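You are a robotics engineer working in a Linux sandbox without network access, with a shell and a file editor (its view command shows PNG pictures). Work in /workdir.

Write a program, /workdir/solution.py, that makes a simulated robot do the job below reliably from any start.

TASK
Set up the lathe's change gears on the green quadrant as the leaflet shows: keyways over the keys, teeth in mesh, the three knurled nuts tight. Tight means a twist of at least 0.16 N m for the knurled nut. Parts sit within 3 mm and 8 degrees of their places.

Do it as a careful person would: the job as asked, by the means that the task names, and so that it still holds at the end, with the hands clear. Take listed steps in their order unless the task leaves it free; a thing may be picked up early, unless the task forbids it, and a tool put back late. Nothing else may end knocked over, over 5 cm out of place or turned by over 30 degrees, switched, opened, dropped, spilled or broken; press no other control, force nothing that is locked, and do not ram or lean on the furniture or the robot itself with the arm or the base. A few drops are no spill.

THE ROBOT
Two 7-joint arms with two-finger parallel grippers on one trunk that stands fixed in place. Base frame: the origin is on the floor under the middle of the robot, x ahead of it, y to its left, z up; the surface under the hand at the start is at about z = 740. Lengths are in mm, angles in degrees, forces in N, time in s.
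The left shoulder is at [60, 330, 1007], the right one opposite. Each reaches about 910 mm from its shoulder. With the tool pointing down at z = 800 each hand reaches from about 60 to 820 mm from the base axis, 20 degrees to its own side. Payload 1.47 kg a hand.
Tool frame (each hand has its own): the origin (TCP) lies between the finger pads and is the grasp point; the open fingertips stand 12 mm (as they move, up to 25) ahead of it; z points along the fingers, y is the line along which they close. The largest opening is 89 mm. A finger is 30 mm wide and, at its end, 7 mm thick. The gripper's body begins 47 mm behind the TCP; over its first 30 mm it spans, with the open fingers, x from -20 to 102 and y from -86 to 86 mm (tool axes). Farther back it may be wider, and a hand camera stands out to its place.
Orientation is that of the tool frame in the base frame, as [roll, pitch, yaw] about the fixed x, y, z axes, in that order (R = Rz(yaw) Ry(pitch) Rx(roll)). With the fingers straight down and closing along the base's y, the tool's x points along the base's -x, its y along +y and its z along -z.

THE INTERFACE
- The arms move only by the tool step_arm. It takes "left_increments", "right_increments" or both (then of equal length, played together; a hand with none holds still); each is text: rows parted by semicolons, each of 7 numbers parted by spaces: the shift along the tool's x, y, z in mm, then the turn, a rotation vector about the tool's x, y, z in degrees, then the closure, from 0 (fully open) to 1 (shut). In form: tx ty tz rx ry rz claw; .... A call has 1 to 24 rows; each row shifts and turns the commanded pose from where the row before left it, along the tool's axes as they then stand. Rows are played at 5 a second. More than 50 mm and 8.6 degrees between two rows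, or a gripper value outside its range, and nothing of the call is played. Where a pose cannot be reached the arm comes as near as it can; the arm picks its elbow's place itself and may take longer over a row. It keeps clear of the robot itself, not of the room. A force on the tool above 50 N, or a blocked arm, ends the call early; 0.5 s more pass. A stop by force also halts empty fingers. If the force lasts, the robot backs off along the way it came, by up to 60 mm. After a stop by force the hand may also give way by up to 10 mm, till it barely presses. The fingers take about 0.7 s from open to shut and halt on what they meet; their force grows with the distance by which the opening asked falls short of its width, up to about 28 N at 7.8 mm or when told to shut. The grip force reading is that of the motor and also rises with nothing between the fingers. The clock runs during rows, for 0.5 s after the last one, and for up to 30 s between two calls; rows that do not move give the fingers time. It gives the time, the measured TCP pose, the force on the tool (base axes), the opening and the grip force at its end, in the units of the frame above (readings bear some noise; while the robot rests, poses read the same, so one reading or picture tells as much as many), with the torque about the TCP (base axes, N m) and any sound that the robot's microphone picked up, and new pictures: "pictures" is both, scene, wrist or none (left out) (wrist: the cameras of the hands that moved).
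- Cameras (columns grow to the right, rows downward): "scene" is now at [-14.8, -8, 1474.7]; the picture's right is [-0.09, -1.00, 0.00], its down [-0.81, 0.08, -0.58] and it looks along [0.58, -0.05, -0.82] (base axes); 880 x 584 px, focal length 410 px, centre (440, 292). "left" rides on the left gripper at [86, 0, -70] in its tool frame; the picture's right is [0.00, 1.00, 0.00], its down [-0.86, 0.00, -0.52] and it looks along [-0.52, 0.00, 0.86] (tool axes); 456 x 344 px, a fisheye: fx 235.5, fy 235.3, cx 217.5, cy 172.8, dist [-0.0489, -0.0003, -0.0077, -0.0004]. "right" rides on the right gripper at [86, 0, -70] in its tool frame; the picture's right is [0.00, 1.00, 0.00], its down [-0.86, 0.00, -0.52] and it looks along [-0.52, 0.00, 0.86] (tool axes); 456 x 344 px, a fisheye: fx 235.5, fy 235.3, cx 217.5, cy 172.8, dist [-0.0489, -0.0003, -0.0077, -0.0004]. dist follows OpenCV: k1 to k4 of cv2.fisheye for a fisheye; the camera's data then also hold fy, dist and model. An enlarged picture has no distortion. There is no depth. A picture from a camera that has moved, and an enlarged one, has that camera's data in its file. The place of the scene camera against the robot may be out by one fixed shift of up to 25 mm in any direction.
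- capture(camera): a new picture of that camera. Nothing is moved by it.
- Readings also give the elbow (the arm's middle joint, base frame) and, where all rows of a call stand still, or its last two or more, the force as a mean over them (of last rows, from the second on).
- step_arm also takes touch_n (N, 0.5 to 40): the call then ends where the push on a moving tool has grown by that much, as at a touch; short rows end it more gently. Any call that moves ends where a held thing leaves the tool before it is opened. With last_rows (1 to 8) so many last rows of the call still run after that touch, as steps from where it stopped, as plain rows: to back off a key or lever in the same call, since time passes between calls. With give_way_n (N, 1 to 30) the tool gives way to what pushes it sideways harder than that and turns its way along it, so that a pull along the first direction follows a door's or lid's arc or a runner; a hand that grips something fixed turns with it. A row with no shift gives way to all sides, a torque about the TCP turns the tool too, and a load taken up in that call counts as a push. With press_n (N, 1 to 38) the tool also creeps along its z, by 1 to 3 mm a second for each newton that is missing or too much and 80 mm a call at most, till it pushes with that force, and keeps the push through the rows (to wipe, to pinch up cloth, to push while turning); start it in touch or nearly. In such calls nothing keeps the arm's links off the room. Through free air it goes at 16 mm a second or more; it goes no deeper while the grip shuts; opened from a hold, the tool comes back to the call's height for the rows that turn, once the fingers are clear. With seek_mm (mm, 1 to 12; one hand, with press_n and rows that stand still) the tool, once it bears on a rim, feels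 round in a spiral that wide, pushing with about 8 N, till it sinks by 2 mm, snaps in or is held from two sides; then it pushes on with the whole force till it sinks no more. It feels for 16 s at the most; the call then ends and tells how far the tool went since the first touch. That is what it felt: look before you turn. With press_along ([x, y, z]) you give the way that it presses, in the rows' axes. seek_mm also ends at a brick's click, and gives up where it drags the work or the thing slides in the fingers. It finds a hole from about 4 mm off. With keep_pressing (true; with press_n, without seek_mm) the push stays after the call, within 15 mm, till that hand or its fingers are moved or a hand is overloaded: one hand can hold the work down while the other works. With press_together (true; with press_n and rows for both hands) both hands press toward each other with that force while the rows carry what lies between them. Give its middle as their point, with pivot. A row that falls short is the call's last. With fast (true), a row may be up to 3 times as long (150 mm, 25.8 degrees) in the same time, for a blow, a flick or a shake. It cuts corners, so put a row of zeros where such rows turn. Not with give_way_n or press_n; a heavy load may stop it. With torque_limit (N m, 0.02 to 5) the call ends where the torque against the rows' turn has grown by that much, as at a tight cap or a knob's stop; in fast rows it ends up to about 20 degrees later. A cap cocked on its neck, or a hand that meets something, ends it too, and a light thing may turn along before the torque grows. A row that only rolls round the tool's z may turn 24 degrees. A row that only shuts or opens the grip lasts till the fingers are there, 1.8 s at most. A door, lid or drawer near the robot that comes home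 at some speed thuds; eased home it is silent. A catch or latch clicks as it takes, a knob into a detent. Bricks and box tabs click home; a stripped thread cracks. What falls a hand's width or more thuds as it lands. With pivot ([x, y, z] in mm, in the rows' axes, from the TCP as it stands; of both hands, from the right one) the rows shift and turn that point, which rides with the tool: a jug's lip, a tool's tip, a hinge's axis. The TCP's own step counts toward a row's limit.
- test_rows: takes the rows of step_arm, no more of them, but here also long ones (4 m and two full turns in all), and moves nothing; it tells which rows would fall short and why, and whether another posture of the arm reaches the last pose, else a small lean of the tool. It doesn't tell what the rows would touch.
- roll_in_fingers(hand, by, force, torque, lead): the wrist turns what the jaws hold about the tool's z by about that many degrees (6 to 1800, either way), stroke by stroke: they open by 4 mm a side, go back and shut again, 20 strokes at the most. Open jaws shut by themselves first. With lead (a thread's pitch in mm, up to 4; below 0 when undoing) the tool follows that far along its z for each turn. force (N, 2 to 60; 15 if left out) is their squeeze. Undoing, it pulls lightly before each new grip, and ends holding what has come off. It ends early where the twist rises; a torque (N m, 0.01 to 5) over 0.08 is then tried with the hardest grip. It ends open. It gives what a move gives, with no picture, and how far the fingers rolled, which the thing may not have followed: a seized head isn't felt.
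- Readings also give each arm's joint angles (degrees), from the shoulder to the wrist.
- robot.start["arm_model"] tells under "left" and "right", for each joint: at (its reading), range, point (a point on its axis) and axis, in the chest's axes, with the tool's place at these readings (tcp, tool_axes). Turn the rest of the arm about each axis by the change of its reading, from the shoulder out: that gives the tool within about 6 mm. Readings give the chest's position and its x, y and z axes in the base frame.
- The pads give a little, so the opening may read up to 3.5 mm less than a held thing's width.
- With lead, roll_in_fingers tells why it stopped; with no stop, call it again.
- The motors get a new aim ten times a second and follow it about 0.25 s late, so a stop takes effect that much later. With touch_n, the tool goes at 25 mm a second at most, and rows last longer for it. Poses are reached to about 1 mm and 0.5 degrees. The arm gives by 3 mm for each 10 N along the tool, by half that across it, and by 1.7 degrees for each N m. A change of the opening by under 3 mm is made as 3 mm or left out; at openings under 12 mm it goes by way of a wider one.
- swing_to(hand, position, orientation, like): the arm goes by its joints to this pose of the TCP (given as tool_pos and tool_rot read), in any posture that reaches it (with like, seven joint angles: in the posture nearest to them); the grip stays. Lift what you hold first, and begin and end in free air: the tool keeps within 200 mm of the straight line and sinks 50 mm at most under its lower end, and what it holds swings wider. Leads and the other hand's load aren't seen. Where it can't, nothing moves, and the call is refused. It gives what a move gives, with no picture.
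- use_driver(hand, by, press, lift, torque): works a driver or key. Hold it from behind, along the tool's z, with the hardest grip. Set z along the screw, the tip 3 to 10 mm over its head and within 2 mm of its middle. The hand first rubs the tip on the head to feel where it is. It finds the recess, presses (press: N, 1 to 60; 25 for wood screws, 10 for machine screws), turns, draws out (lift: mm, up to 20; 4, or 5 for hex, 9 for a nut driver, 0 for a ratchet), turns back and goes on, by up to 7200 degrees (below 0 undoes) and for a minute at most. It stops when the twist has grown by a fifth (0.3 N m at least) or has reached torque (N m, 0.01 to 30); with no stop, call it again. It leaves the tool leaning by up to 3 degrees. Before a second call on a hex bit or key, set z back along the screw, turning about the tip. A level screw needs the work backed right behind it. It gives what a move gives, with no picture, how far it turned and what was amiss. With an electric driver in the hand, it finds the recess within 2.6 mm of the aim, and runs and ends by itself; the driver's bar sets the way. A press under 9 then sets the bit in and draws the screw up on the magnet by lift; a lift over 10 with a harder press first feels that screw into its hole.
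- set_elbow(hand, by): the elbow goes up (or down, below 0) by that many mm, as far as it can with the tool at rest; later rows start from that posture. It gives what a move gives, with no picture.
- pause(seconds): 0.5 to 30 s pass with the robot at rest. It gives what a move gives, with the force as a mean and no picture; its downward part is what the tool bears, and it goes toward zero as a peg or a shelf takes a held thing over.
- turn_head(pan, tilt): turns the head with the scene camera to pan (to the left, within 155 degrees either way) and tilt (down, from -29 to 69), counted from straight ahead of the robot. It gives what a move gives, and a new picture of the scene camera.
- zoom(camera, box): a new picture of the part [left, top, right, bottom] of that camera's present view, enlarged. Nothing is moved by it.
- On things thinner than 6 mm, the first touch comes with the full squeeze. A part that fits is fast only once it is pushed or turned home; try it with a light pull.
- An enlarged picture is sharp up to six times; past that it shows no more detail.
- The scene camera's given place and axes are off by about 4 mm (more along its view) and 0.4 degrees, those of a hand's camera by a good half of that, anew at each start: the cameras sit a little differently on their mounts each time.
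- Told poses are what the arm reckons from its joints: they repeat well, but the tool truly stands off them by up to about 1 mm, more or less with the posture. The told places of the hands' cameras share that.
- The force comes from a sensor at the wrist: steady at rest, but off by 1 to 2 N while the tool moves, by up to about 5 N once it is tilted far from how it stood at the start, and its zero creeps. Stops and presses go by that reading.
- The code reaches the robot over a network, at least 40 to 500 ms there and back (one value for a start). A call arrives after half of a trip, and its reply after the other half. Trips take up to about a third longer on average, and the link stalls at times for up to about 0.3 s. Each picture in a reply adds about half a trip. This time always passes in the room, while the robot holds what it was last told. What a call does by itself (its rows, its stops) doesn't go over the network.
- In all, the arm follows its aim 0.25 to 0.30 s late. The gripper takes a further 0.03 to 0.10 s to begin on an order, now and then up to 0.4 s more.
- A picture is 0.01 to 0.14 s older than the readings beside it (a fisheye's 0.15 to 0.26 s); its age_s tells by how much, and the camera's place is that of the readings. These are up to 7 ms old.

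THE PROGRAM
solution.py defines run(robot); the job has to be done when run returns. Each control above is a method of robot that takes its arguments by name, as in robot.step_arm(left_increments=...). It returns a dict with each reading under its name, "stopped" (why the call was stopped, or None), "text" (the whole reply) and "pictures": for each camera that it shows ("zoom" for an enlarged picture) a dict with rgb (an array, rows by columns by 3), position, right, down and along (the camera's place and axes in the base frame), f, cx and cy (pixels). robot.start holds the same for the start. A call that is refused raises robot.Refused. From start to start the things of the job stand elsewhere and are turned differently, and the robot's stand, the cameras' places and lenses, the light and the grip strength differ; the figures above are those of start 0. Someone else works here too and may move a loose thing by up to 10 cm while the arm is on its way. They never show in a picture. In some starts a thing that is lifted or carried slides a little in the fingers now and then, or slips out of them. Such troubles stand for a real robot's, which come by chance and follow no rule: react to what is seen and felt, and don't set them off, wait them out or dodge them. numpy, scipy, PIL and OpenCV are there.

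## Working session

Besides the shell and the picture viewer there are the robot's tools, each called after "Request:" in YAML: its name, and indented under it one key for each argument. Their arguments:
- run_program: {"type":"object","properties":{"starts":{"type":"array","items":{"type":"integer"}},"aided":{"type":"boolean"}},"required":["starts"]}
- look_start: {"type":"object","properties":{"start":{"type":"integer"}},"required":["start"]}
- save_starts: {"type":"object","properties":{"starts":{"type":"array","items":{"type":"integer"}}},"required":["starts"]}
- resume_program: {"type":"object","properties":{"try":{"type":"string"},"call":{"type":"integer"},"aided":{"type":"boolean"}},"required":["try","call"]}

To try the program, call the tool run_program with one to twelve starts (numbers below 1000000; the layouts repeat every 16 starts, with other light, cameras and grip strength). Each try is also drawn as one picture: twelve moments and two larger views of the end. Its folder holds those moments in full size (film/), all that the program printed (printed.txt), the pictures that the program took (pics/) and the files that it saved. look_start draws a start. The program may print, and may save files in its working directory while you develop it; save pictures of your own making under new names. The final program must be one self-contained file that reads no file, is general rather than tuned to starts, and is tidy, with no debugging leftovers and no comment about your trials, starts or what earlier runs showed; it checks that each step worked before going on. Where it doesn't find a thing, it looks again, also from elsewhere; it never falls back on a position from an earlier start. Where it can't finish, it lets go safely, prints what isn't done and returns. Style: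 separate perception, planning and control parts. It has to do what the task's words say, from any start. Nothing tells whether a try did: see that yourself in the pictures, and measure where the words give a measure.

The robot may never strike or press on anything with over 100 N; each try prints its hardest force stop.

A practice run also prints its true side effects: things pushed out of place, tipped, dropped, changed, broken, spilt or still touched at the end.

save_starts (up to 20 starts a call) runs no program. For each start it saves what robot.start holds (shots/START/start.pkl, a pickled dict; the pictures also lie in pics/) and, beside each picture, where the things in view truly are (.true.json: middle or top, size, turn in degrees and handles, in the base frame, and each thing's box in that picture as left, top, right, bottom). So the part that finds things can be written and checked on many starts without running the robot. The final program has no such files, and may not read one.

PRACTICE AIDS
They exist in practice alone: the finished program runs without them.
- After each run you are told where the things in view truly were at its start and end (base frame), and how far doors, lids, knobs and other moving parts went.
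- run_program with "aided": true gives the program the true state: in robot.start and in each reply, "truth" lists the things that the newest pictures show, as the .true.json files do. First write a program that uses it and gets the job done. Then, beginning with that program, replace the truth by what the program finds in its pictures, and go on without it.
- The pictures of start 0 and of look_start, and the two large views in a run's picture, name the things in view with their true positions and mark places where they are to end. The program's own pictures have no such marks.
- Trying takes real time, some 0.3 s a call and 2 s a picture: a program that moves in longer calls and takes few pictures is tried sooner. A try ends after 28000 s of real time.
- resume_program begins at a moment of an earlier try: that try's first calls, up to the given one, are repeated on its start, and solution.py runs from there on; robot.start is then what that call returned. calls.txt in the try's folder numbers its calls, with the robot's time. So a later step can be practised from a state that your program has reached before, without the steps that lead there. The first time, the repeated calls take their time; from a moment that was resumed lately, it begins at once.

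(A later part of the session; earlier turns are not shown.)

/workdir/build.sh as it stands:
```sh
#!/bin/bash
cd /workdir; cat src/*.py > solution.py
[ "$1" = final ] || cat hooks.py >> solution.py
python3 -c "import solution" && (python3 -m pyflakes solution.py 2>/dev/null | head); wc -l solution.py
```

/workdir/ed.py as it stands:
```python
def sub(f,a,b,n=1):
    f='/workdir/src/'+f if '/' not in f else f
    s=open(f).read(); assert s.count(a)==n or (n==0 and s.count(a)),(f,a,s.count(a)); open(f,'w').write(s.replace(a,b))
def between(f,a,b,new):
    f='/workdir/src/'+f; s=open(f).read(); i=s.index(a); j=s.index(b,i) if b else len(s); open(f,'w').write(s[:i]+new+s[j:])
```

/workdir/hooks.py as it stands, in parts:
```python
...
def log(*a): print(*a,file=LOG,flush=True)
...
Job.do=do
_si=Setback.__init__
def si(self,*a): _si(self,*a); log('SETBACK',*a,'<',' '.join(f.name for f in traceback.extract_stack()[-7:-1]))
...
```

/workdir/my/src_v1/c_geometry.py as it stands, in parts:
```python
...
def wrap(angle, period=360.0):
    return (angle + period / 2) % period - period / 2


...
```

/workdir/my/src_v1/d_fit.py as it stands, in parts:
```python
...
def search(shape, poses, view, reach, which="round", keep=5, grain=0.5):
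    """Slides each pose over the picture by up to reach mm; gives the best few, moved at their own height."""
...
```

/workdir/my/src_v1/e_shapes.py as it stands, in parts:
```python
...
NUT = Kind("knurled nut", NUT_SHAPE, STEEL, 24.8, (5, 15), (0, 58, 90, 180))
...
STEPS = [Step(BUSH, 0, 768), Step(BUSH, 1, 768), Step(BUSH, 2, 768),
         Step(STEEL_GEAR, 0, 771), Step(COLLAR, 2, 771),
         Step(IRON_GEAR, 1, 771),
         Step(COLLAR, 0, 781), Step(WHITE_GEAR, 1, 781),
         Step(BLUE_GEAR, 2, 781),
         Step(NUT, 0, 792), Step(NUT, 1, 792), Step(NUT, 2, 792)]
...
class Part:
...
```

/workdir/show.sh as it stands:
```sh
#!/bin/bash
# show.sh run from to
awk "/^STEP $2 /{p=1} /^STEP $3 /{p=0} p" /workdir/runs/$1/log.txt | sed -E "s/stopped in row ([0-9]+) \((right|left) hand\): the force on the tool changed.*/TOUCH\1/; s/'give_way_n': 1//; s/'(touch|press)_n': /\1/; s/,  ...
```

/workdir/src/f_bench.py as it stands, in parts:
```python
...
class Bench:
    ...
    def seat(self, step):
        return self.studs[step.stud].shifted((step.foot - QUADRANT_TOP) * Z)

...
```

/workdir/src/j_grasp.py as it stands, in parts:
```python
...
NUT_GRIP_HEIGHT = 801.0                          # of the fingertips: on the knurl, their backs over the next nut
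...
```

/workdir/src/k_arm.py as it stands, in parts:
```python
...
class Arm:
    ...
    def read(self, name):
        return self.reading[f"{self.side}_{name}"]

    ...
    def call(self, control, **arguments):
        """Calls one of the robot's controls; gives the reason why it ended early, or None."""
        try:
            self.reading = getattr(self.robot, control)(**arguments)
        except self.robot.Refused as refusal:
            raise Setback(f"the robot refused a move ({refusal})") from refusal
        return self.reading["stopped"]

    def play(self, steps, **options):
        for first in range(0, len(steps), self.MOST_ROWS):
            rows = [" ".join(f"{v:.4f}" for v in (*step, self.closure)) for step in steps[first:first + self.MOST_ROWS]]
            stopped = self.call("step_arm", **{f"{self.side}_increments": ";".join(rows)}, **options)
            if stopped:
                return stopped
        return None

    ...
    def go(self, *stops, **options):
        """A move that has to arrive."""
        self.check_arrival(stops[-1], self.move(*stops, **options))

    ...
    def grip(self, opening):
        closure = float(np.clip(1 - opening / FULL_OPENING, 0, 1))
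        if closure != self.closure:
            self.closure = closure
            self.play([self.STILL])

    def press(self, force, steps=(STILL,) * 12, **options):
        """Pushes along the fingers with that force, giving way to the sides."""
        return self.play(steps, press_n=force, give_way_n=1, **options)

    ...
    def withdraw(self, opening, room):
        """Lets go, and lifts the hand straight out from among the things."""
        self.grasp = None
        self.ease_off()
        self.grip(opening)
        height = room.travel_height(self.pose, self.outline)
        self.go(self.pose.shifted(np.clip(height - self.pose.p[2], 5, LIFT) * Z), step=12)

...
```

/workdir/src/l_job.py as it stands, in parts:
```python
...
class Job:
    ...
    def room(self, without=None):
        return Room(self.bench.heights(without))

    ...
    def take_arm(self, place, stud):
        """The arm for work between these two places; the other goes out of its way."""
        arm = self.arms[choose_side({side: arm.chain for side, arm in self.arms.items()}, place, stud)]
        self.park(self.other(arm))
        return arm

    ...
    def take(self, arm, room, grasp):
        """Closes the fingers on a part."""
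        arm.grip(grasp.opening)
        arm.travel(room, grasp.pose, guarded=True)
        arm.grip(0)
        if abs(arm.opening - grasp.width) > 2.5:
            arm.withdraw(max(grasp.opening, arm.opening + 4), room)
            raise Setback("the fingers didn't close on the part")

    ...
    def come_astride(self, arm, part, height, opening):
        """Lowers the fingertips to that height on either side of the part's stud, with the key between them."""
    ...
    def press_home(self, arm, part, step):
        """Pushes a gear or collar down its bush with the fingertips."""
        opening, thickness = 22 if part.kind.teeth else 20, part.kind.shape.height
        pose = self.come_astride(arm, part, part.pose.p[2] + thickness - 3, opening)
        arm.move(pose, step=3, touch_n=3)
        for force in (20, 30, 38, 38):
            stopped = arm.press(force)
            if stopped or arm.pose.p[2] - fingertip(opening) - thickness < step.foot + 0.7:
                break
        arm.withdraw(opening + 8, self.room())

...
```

```bash
cd /workdir && cat > digest.py <<'E'
import sys,re,glob
for f in sorted(sum([glob.glob(f'runs/{a}*/log.txt') for a in sys.argv[1:]],[])):
    L=open(f).read().split('\n'); out=[]; cur=None; cam=[]; qs=dict(inspect=[],held=[],stack=[],on_stud=[]); worst=0
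    for l in L:
        w=l.split()
        if not w: continue
        if w[0]=='STEP': cur=[w[1]+':']; out.append(cur)
        elif w[0]=='camera': cam.append(l.split('miss')[1].split()[0])
        elif w[0] in qs:
            m=re.search(r' q(\d\.\d\d)',l); qs[w[0]].append(float(m[1]) if m else 0)
            if cur: cur.append({'inspect':'i','held':'h','stack':'','on_stud':'o'}[w[0]]+('' if m else '!'))
            m=re.search(r'TRUE d\[(.*?)\]',l)
            if m: worst=max(worst,max(abs(float(x)) for x in m[1].split()))
        elif w[0]=='plan_shift' and cur: cur.append('S' if 'None' not in l else 's')
        elif w[0]=='SETBACK': (cur if cur else cam).append('<'+' '.join(w[1:9]).split(' <')[0]+'>')
        elif w[0][0]=='#' and cur:
            m=re.search(r"'press_n': (\d+)",l)
            if m and int(m[1])>7: cur.append('p'+m[1])
            if 'torque_limit' in l: cur.append('T')
            if 'roll_in' in l: cur.append('r' if 'torque' not in l.split('}')[1] else 'R')
            if re.search('blocked|left the tool|thud|crack|REFUSED',l): cur.append('{'+re.search('blocked|left the tool|thud|crack|REFUSED',l)[0]+w[0]+'}')
    print(f.split('/')[1],'cam',*cam,'minq',*['%.2f'%min([q for q in v if q] or [0]) for v in qs.values()],'err %.1f'%worst,L[-2]); print('   ',' '.join(''.join(c) for c in out))
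E
python3 digest.py 020; ./show.sh 020_start9 3 4 125 | grep -v " sw "; ./show.sh 020_start9 11 12 135 | grep -v " sw " | tail -32
```

```text
020_start2 cam 0.40 0.29 minq 0.46 0.50 0.44 0.48 err 1.0 END real 2428s
    0:iho 1:iSiSiho 2:iho 3:ihop20p30p38{left the tool#220}op20p30o 4:ihop20p30p38oTo 5:ihop20o 6:iho 7:iho 8:iho 9:ihorrrrrRo 10:ihorrrrrRo 11:ihorrrrrRo
020_start4 cam 0.23 0.34 minq 0.44 0.57 0.42 0.45 err 1.6 END real 2368s
    0:iho 1:iho 2:iho 3:ihop20p30p38{left the tool#187}op20p30p38{left the tool#203}oTo 4:ihop20p30oTo 5:ihop20p30p38{left the tool#331}o 6:iho 7:iho 8:iho 9:ihorrrrrRo 10:ihorrrrrRo 11:ihorrrrrRo
020_start9 cam 0.55 0.38 minq 0.40 0.52 0.43 0.51 err 1.5 END real 2318s
    0:iho 1:iSiSiho 2:iSiho 3:ihop20o 4:ihop20p30oTo 5:ihop20p30p38{left the tool#337}o 6:iho 7:iho 8:iho 9:ihorrrrrRo 10:ihorrrrrRo 11:iSihorrrrrRo
STEP 3 16-tooth steel gear on stud 1 call 190
 inspect 1.1s 16-tooth steel gear [ 661.3 -246. 766. ] f026_insp [ 660.8 -245.6 761. ] h179.6 t0.6 q0.48 TRUE d[ 0.9 -0.6 0. 
 plan_mount 0.1s ('[ 660.9 -245.6 784.3] h269.6 t0.0', array([ 0. , 0. , 18.2]), 4.5, 4)
#197 347 r 1r [ 710.2 -292. 845.8] h200.1 t0.1 F [-0.1, 0.0, 0.1] Mz 0.01 w 44.8 el -256 j7 150 
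#200 353 r 8r{touch5.0} [ 660.4 -245. 784.4] h269.7 t0.5 F [-0.3, -0.2, 0.0] Mz 0.01 w 44.8 el -223 j7 82 
#201 354 r 1r [ 660.6 -245. 784.6] h269.7 t0.5 F [-0.7, 0.1, 2.6] Mz 0.01 w 36.0 el -223 j7 82 
#202 356 r 5r [ 661.2 -245.1 798.9] h269.7 t0.5 F [-0.1, 0.2, -0.4] Mz 0.01 w 36.0 el -225 j7 83 
#203 357 r 3r [ 660.9 -245. 811.5] h269.7 t0.5 F [-0.1, -0.2, -0.4] Mz 0.01 w 36.0 el -226 j7 83 
 held 0.1s f027_held [ 0.2 0.6 -0.2] [-0. -0.1 0.1] q0.65
 stack 0.1s f028_stack [590.5 -77.2 768. ] h179.6 t0.0 d [-0.5 0.4 -0. ] q0.65
#209 363 r 6r [590.4 -77.4 826.7] h269.6 t0.2 F [-0.1, -0.1, -0.6] Mz 0.01 w 36.0 el -174 j7 100 
#210 364 r 8r{touch3} [591. -77.1 814.3] h269.6 t0.2 F [-0.1, 0.2, -0.1] Mz 0.01 w 36.0 el -172 j7 99 TOUCH7
#211 368 r 12r{press7} [591.5 -77. 814.2] h269.6 t0.6 F [0.5, 0.2, 6.8] Mz 0.01 w 36.0 el -172 j7 99 
#212 371 r 12r{press1} [590.2 -77.6 813.5] h269.6 t0.7 F [0.0, -0.1, 0.3] Mz 0.01 w 36.0 el -172 j7 99 
#213 372 r 1r [590.2 -77.6 813.5] h269.6 t0.7 F [-0.1, 0.0, 0.0] Mz 0.01 w 44.8 el -172 j7 99 
#214 373 r 4r [589.9 -77.7 834.2] h269.6 t0.7 F [-0.1, 0.0, -0.1] Mz 0.01 w 44.8 el -177 j7 100 
 on_stud 0.9s f029_on [590.6 -77.7 790.4] h179.6 t1.5 q0.72 TRUE d[0.7 0.2 0.4] h180 t1
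#221 385 r 1r [639.5 -30.8 870.2] h159.9 t0.0 F [-0.3, -0.1, -0.1] Mz 0.01 w 22.0 el -170 j7 -145 
#224 389 r 7r{touch3} [590.9 -77.7 825.3] h164.9 t0.1 F [-0.3, 0.0, 0.4] Mz 0.01 w 22.0 el -180 j7 -155 TOUCH6
#225 392 r 12r{press20} [591.8 -76.5 805.9] h165.0 t0.5 F [-4.2, -1.3, 19.5] Mz -0.01 w 22.4 el -177 j7 -155 
#226 395 r 12r{press1} [588.5 -78.1 806.3] h164.9 t0.0 F [-0.1, -0.2, 0.5] Mz 0.01 w 22.0 el -178 j7 -155 
#227 396 r 1r [588.6 -78.1 806.3] h164.9 t0.5 F [-0.2, -0.2, 0.0] Mz 0.01 w 30.0 el -178 j7 -155 
#228 398 r 5r [588.4 -77.8 834.3] h164.9 t0.5 F [-0.4, -0.1, -0.1] Mz 0.01 w 30.0 el -186 j7 -154 
 on_stud 0.9s f030_on [591. -77. 771.] h180.1 t0.5 q0.68 TRUE d[ 1. -0.1 0. ] h180 t0
#572 1250 r 1r [ 420.1 -126.9 767.3] h130.0 t0.1 F [0.7, 0.5, -0.2] Mz 0.0 w 24.8 el -182 j7 -129 
#573 1252 r 5r [ 419.9 -127.2 782.5] h130.0 t0.1 F [0.6, 0.6, -0.8] Mz -0.01 w 24.8 el -190 j7 -127 
#574 1253 r 5r [ 420.1 -127. 815.1] h130.0 t0.1 F [0.9, 0.7, -0.7] Mz -0.01 w 24.8 el -217 j7 -121 
 held 0.1s f066_held [-0.4 0.6 -0.9] [ 0. 0.8 -0. ] q0.55
 stack 0.2s f067_stack [ 591.1 -164.4 768. ] h186.6 t0.0 d [-0.3 0. 0. ] q0.65
#579 1259 r 7r [ 589.6 -164.7 831.2] h150.3 t0.1 F [0.8, 0.6, -0.7] Mz -0.01 w 24.8 el -205 j7 -149 
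#580 1260 r 5r{touch3} [ 590.3 -165.1 826.9] h149.8 t0.1 F [0.9, 0.6, -0.3] Mz -0.02 w 24.8 el -204 j7 -149 TOUCH4
#581 1263 r 12r{press7} [ 590.3 -165.2 826.8] h149.9 t0.2 F [0.6, 1.0, 6.9] Mz 0.0 w 24.8 el -205 j7 -149 
#582 1267 r 14r{press4} [ 589.7 -165.4 825.5] h39.8 t0.3 F [-1.2, -0.1, 3.7] Mz 0.02 w 24.8 el -167 j7 -46 
#583 1270 r 12r{press1} [ 589.7 -165.3 825.5] h39.8 t0.3 F [0.1, 0.4, 2.4] Mz 0.01 w 24.8 el -168 j7 -46 
#584 1271 r 1r [ 589.8 -165.5 824.8] h39.8 t0.3 F [0.5, 0.7, -0.3] Mz 0.0 w 33.6 el -167 j7 -46 
#585 1272 r 4r [ 589.4 -164.8 847. ] h39.8 t0.3 F [0.7, 0.6, -0.4] Mz -0.01 w 33.6 el -174 j7 -45 
 on_stud 0.4s f068_on [ 590.3 -164.3 798.9] h186.6 t1.4 q0.54 TRUE d[ 0.4 -0.4 -0.6] h123 t0
#594 1284 r 7r{touch5.0} [ 590.4 -164.4 825.2] h165.0 t0.2 F [0.6, 0.6, -0.4] Mz 0.0 w 33.6 el -202 j7 -164 
#595 1304 r roll_in_fingers{} [ 589.9 -165.3 824.6] h344.9 t0.2 F [0.8, 0.6, -0.3] Mz 0.01 w 37.2 el -185 j7 12 360.0 
#596 1305 r 3r{touch5.0} [ 589.9 -164.3 824.4] h344.9 t0.2 F [0.8, 0.6, -0.3] Mz 0.0 w 37.2 el -184 j7 12 
#597 1332 r roll_in_fingers{} [ 590.6 -165.6 823.7] h344.7 t0.2 F [0.6, 0.7, 0.0] Mz 0.0 w 37.2 el -225 j7 21 360.0 
#598 1334 r 3r{touch5.0} [ 590.6 -164.7 825.8] h344.7 t0.2 F [0.6, 0.7, -0.5] Mz -0.01 w 37.2 el -225 j7 21 
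#599 1361 r roll_in_fingers{} [ 589.9 -164.9 824.3] h344.8 t0.2 F [0.7, 0.8, -0.2] Mz -0.01 w 37.2 el -247 j7 26 360.0 
#600 1362 r 3r{touch5.0} [ 590.1 -164.7 825.4] h344.8 t0.4 F [0.9, 0.9, -0.3] Mz -0.01 w 37.6 el -248 j7 25 
#601 1390 r roll_in_fingers{} [ 590.8 -165.3 822.9] h344.7 t0.3 F [0.5, 0.7, -0.4] Mz 0.0 w 37.2 el -261 j7 28 360.0 
#602 1391 r 3r{touch5.0} [ 589.8 -164.3 826.2] h344.7 t0.2 F [0.5, 0.7, -0.5] Mz -0.01 w 37.6 el -260 j7 29 
#603 1419 r roll_in_fingers{} [ 591.1 -164.7 825.3] h345.1 t0.6 F [0.6, 0.6, -0.6] Mz 0.0 w 37.6 el -266 j7 30 360.0 
#604 1421 r 3r{touch5.0} [ 589.6 -164.3 825.3] h345.1 t0.2 F [0.6, 0.6, -0.5] Mz -0.01 w 37.6 el -267 j7 30 
#605 1436 r roll_in_fingers{} [ 590.6 -164.7 824.7] h273.7 t0.4 F [0.7, 0.7, -0.5] Mz -0.01 w 37.6 el -247 j7 96 110.0 the twist at the
#606 1438 r 4r [ 590.7 -165. 847. ] h273.7 t0.4 F [0.7, 0.7, -0.4] Mz -0.01 w 37.6 el -252 j7 97 
 on_stud 0.4s f069_on [ 590.8 -164.6 792.2] h186.6 t1.4 q0.55 TRUE d[ 1. -0.6 -0.3] h349 t0
 stack 0.3s f070_stack [591.6 -77. 768. ] h178.2 t0.0 d [0.9 0.1 0. ] q0.48
 stack 0.4s f071_stack [ 591.5 -120.1 768. ] h180.2 t0.0 d [0.7 0.2 0. ] q0.49
 stack 0.3s f072_stack [ 591. -164.6 768. ] h186.7 t0.0 d [ 0.3 0. -0. ] q0.43
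#635 1471 r 1r [ 429.9 -370.6 1060. ] h70.2 t0.1 F [0.8, 0.8, -0.6] Mz -0.01 w 88.8 el -193 j7 -99 
END real 2318s
```

View /workdir/runs/020_start9/film.png

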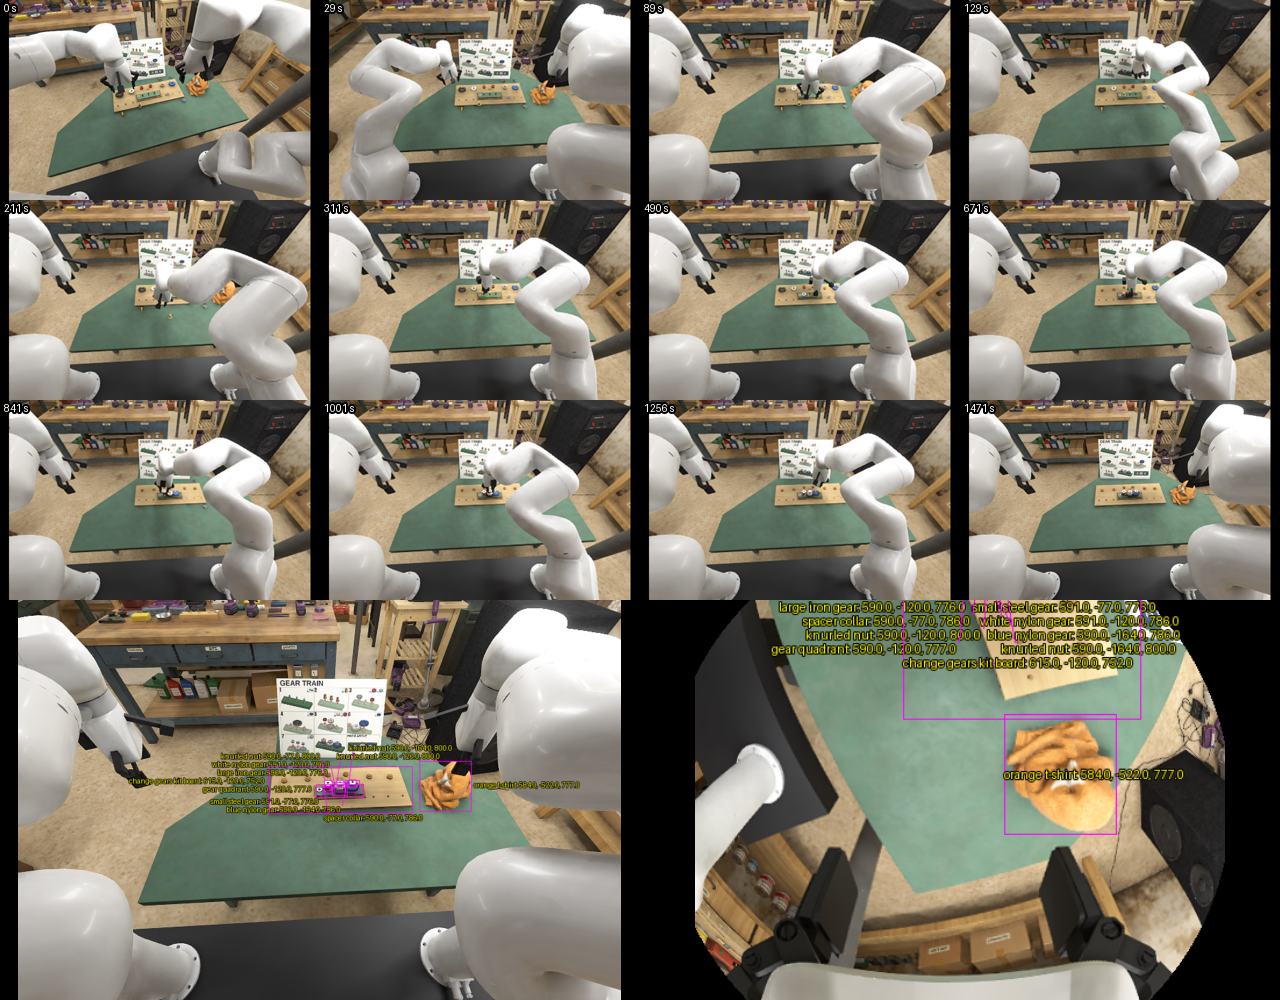

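```bash
cd /workdir && f(){ ./show.sh $1 $2 $3 118 | grep -v " sw \|plan_\|inspect\|stack" | sed -E 's/ el -?[0-9]+ j7 -?[0-9]+//' | awk '/held/{p=1;next} p' | grep -v " 1r "; }; f 020_start4 3 4; echo; f 020_start4 7 8;  grep -h "roll_in" runs/020_start4/calls.txt | tail -1; grep -h "twist" runs/020_start4/log.txt | cut -c150-
```

```text
#169 353 r 7r [588.3 23.6 827.1] h268.8 t0.3 F [0.0, 0.1, -0.3] Mz 0.02 w 36.0 
#170 356 r 9r{touch3} [589. 23.7 813.2] h268.8 t0.3 F [0.5, 0.1, 0.5] Mz 0.0 w 36.0 TOUCH8
#171 359 r 12r{press7} [589.3 24. 813.1] h268.8 t0.6 F [-0.1, 0.1, 5.2] Mz 0.0 w 36.0 
#172 362 r 12r{press1} [589. 23.8 813.1] h268.8 t0.3 F [0.2, 0.1, 0.1] Mz 0.01 w 36.0 
#174 366 r 4r [589.2 23.7 832.8] h268.8 t0.3 F [0.0, 0.3, 0.2] Mz 0.01 w 44.8 
 on_stud 0.9s f026_on [589.1 23.3 789.9] h179.1 t0.4 q0.68 TRUE d[ 0.2 0.3 -0.1] h179 t0
#184 385 r 6r{touch3} [589.3 23.8 824.8] h180.1 t0.1 F [0.0, -0.1, 0.5] Mz 0.01 w 22.0 TOUCH5
#185 389 r 12r{press20} [590.6 24.8 820.6] h180.1 t0.4 F [-1.4, -0.7, 20.4] Mz -0.01 w 22.4 
#186 392 r 12r{press30} [590.9 22.9 813.9] h179.9 t0.3 F [-0.1, -1.3, 29.2] Mz 0.04 w 20.8 
#187 395 r 12r{press38} [591.4 22.8 813.8] h179.9 t0.5 F [-0.8, 0.1, 2.7] Mz -0.01 w 22.0 stopped in r
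#189 398 r 4r [590.9 22.7 833.7] h180.0 t0.5 F [0.3, 0.2, 0.3] Mz 0.0 w 30.0 
 on_stud 0.9s f027_on [590.5 23.3 778.9] h179.4 t2.3 q0.64 TRUE d[ 0.5 0.5 -0.1] h180 t2
#199 414 r 10r{touch3} [590.6 23.4 814.4] h180.2 t0.4 F [-0.1, 0.1, 1.0] Mz 0.02 w 22.0 TOUCH9
#200 418 r 12r{press20} [591.2 23.7 813.3] h180.2 t0.5 F [-0.3, -0.3, 19.9] Mz 0.02 w 22.4 
#201 421 r 12r{press30} [591.5 22.9 808.4] h180.0 t0.6 F [0.4, -0.5, 28.3] Mz 0.02 w 19.6 
#202 424 r 12r{press38} [591.8 22.5 805.3] h180.0 t1.3 F [-0.2, -1.0, 38.6] Mz 0.02 w 20.0 
#203 426 r 12r{press1} [588.2 21.8 805.7] h180.2 t1.2 F [0.0, 0.2, 0.5] Mz 0.02 w 22.8 stopped in row 
#205 430 r 5r [588.7 21.4 834.5] h180.2 t1.3 F [0.2, 0.1, 0.2] Mz 0.01 w 29.6 
 on_stud 0.9s f028_on [589.7 23.6 770.4] h183.7 t0.3 q0.62 TRUE d[-0.2 0.6 -0.6] h184 t0
#216 452 r 8r{touch5.0} [589.9 23.4 794. ] h273.6 t0.2 F [0.5, 0.1, 0.4] Mz 0.02 w 44.4 
#218 455 r 3r{'torque_limit': 0.3} [589.9 23.4 793.7] h270.6 t0.1 F [0.1, 0.2, 0.6] Mz 0.02 w 36.0 
#219 458 r 12r{press6} [589.9 23.4 793.7] h270.6 t0.3 F [-0.4, 0.4, 5.6] Mz 0.03 w 36.0 
#220 462 r 12r{press1} [589.5 23.1 793.6] h270.6 t0.2 F [0.2, 0.5, 0.5] Mz 0.03 w 36.0 
#222 465 r 4r [589.6 23.4 813.5] h270.6 t0.2 F [0.0, 0.3, 0.1] Mz 0.02 w 44.8 
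 on_stud 0.9s f029_on [589.6 23.2 771. ] h180.7 t0.3 q0.66 TRUE d[-0.4 0.2 0. ] h181 t0

#387 802 l 6r [587.2 -19.6 827.4] h269.9 t0.1 F [1.6, 0.2, 1.6] Mz 0.0 w 44.0 
#388 805 l 8r{touch3} [589.1 -19.6 810.4] h269.9 t0.1 F [3.0, -0.4, 0.8] Mz 0.0 w 44.0 
#390 808 l 4r [588.8 -19.6 827.6] h269.9 t0.1 F [1.6, 0.1, 1.5] Mz 0.0 w 52.8 
 on_stud 1.0s f048_on [588.7 -20. 781. ] h179.4 t0.5 q0.49 TRUE d[-0.3 0.1 -0. ] h180 t0
581 1600.7 s roll_in_fingers
110 101.0  the twist at the wrist rose to the torque asked for
109 106.0  the twist at the wrist rose to the torque asked for
45 100.0  the twist at the wrist rose to the torque asked for
```

```bash
cd /workdir && python3 - <<'E'
from ed import *
sub('l_job.py','''        for force in (20, 30, 38, 38):
            stopped = arm.press(force)
            if stopped or arm.pose.p[2]''','''        for force in (20, 28, 33, 38, 38, 38):
            arm.press(force)
            if arm.pose.p[2]''')
sub('l_job.py','if abs(arm.opening - grasp.width) > 2.5:','if not -3.7 < arm.opening - grasp.width < 2.5:')
s=open('hooks.py').read()
s=s.replace("_si=Setback","""_ct=Job.check_train
def ct(self):
    _ct(self)
    for step in (STEPS[-3:] if VERIFY else []):
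        stud=self.bench.studs[step.stud]; arm=self.take_arm(stud.p,stud.p); part=Part(NUT,self.bench.seat(step))
        pose=self.come_astride(arm,part,NUT_GRIP_HEIGHT,34); arm.go(pose,step=5,touch_n=5); arm.grip(0); arm.press(2)
        arm.call('pause',seconds=0.5); m0=arm.read('moment')[2]; h0=arm.pose.heading; out=[]
        for k in range(12):
            arm.play([(0,0,0,0,0,0.6),arm.STILL,arm.STILL]); m=arm.read('moment')[2]-m0; out.append('%.1f:%.2f'%(wrap(h0-arm.pose.heading),m))
            if abs(m)>0.185: break
        log('VERIFY',step,*out); arm.withdraw(34,self.room())
VERIFY=True
Job.check_train=ct
_si=Setback""",1)
open('hooks.py','w').write(s)
E
./build.sh
```

```text
1983 solution.py
```

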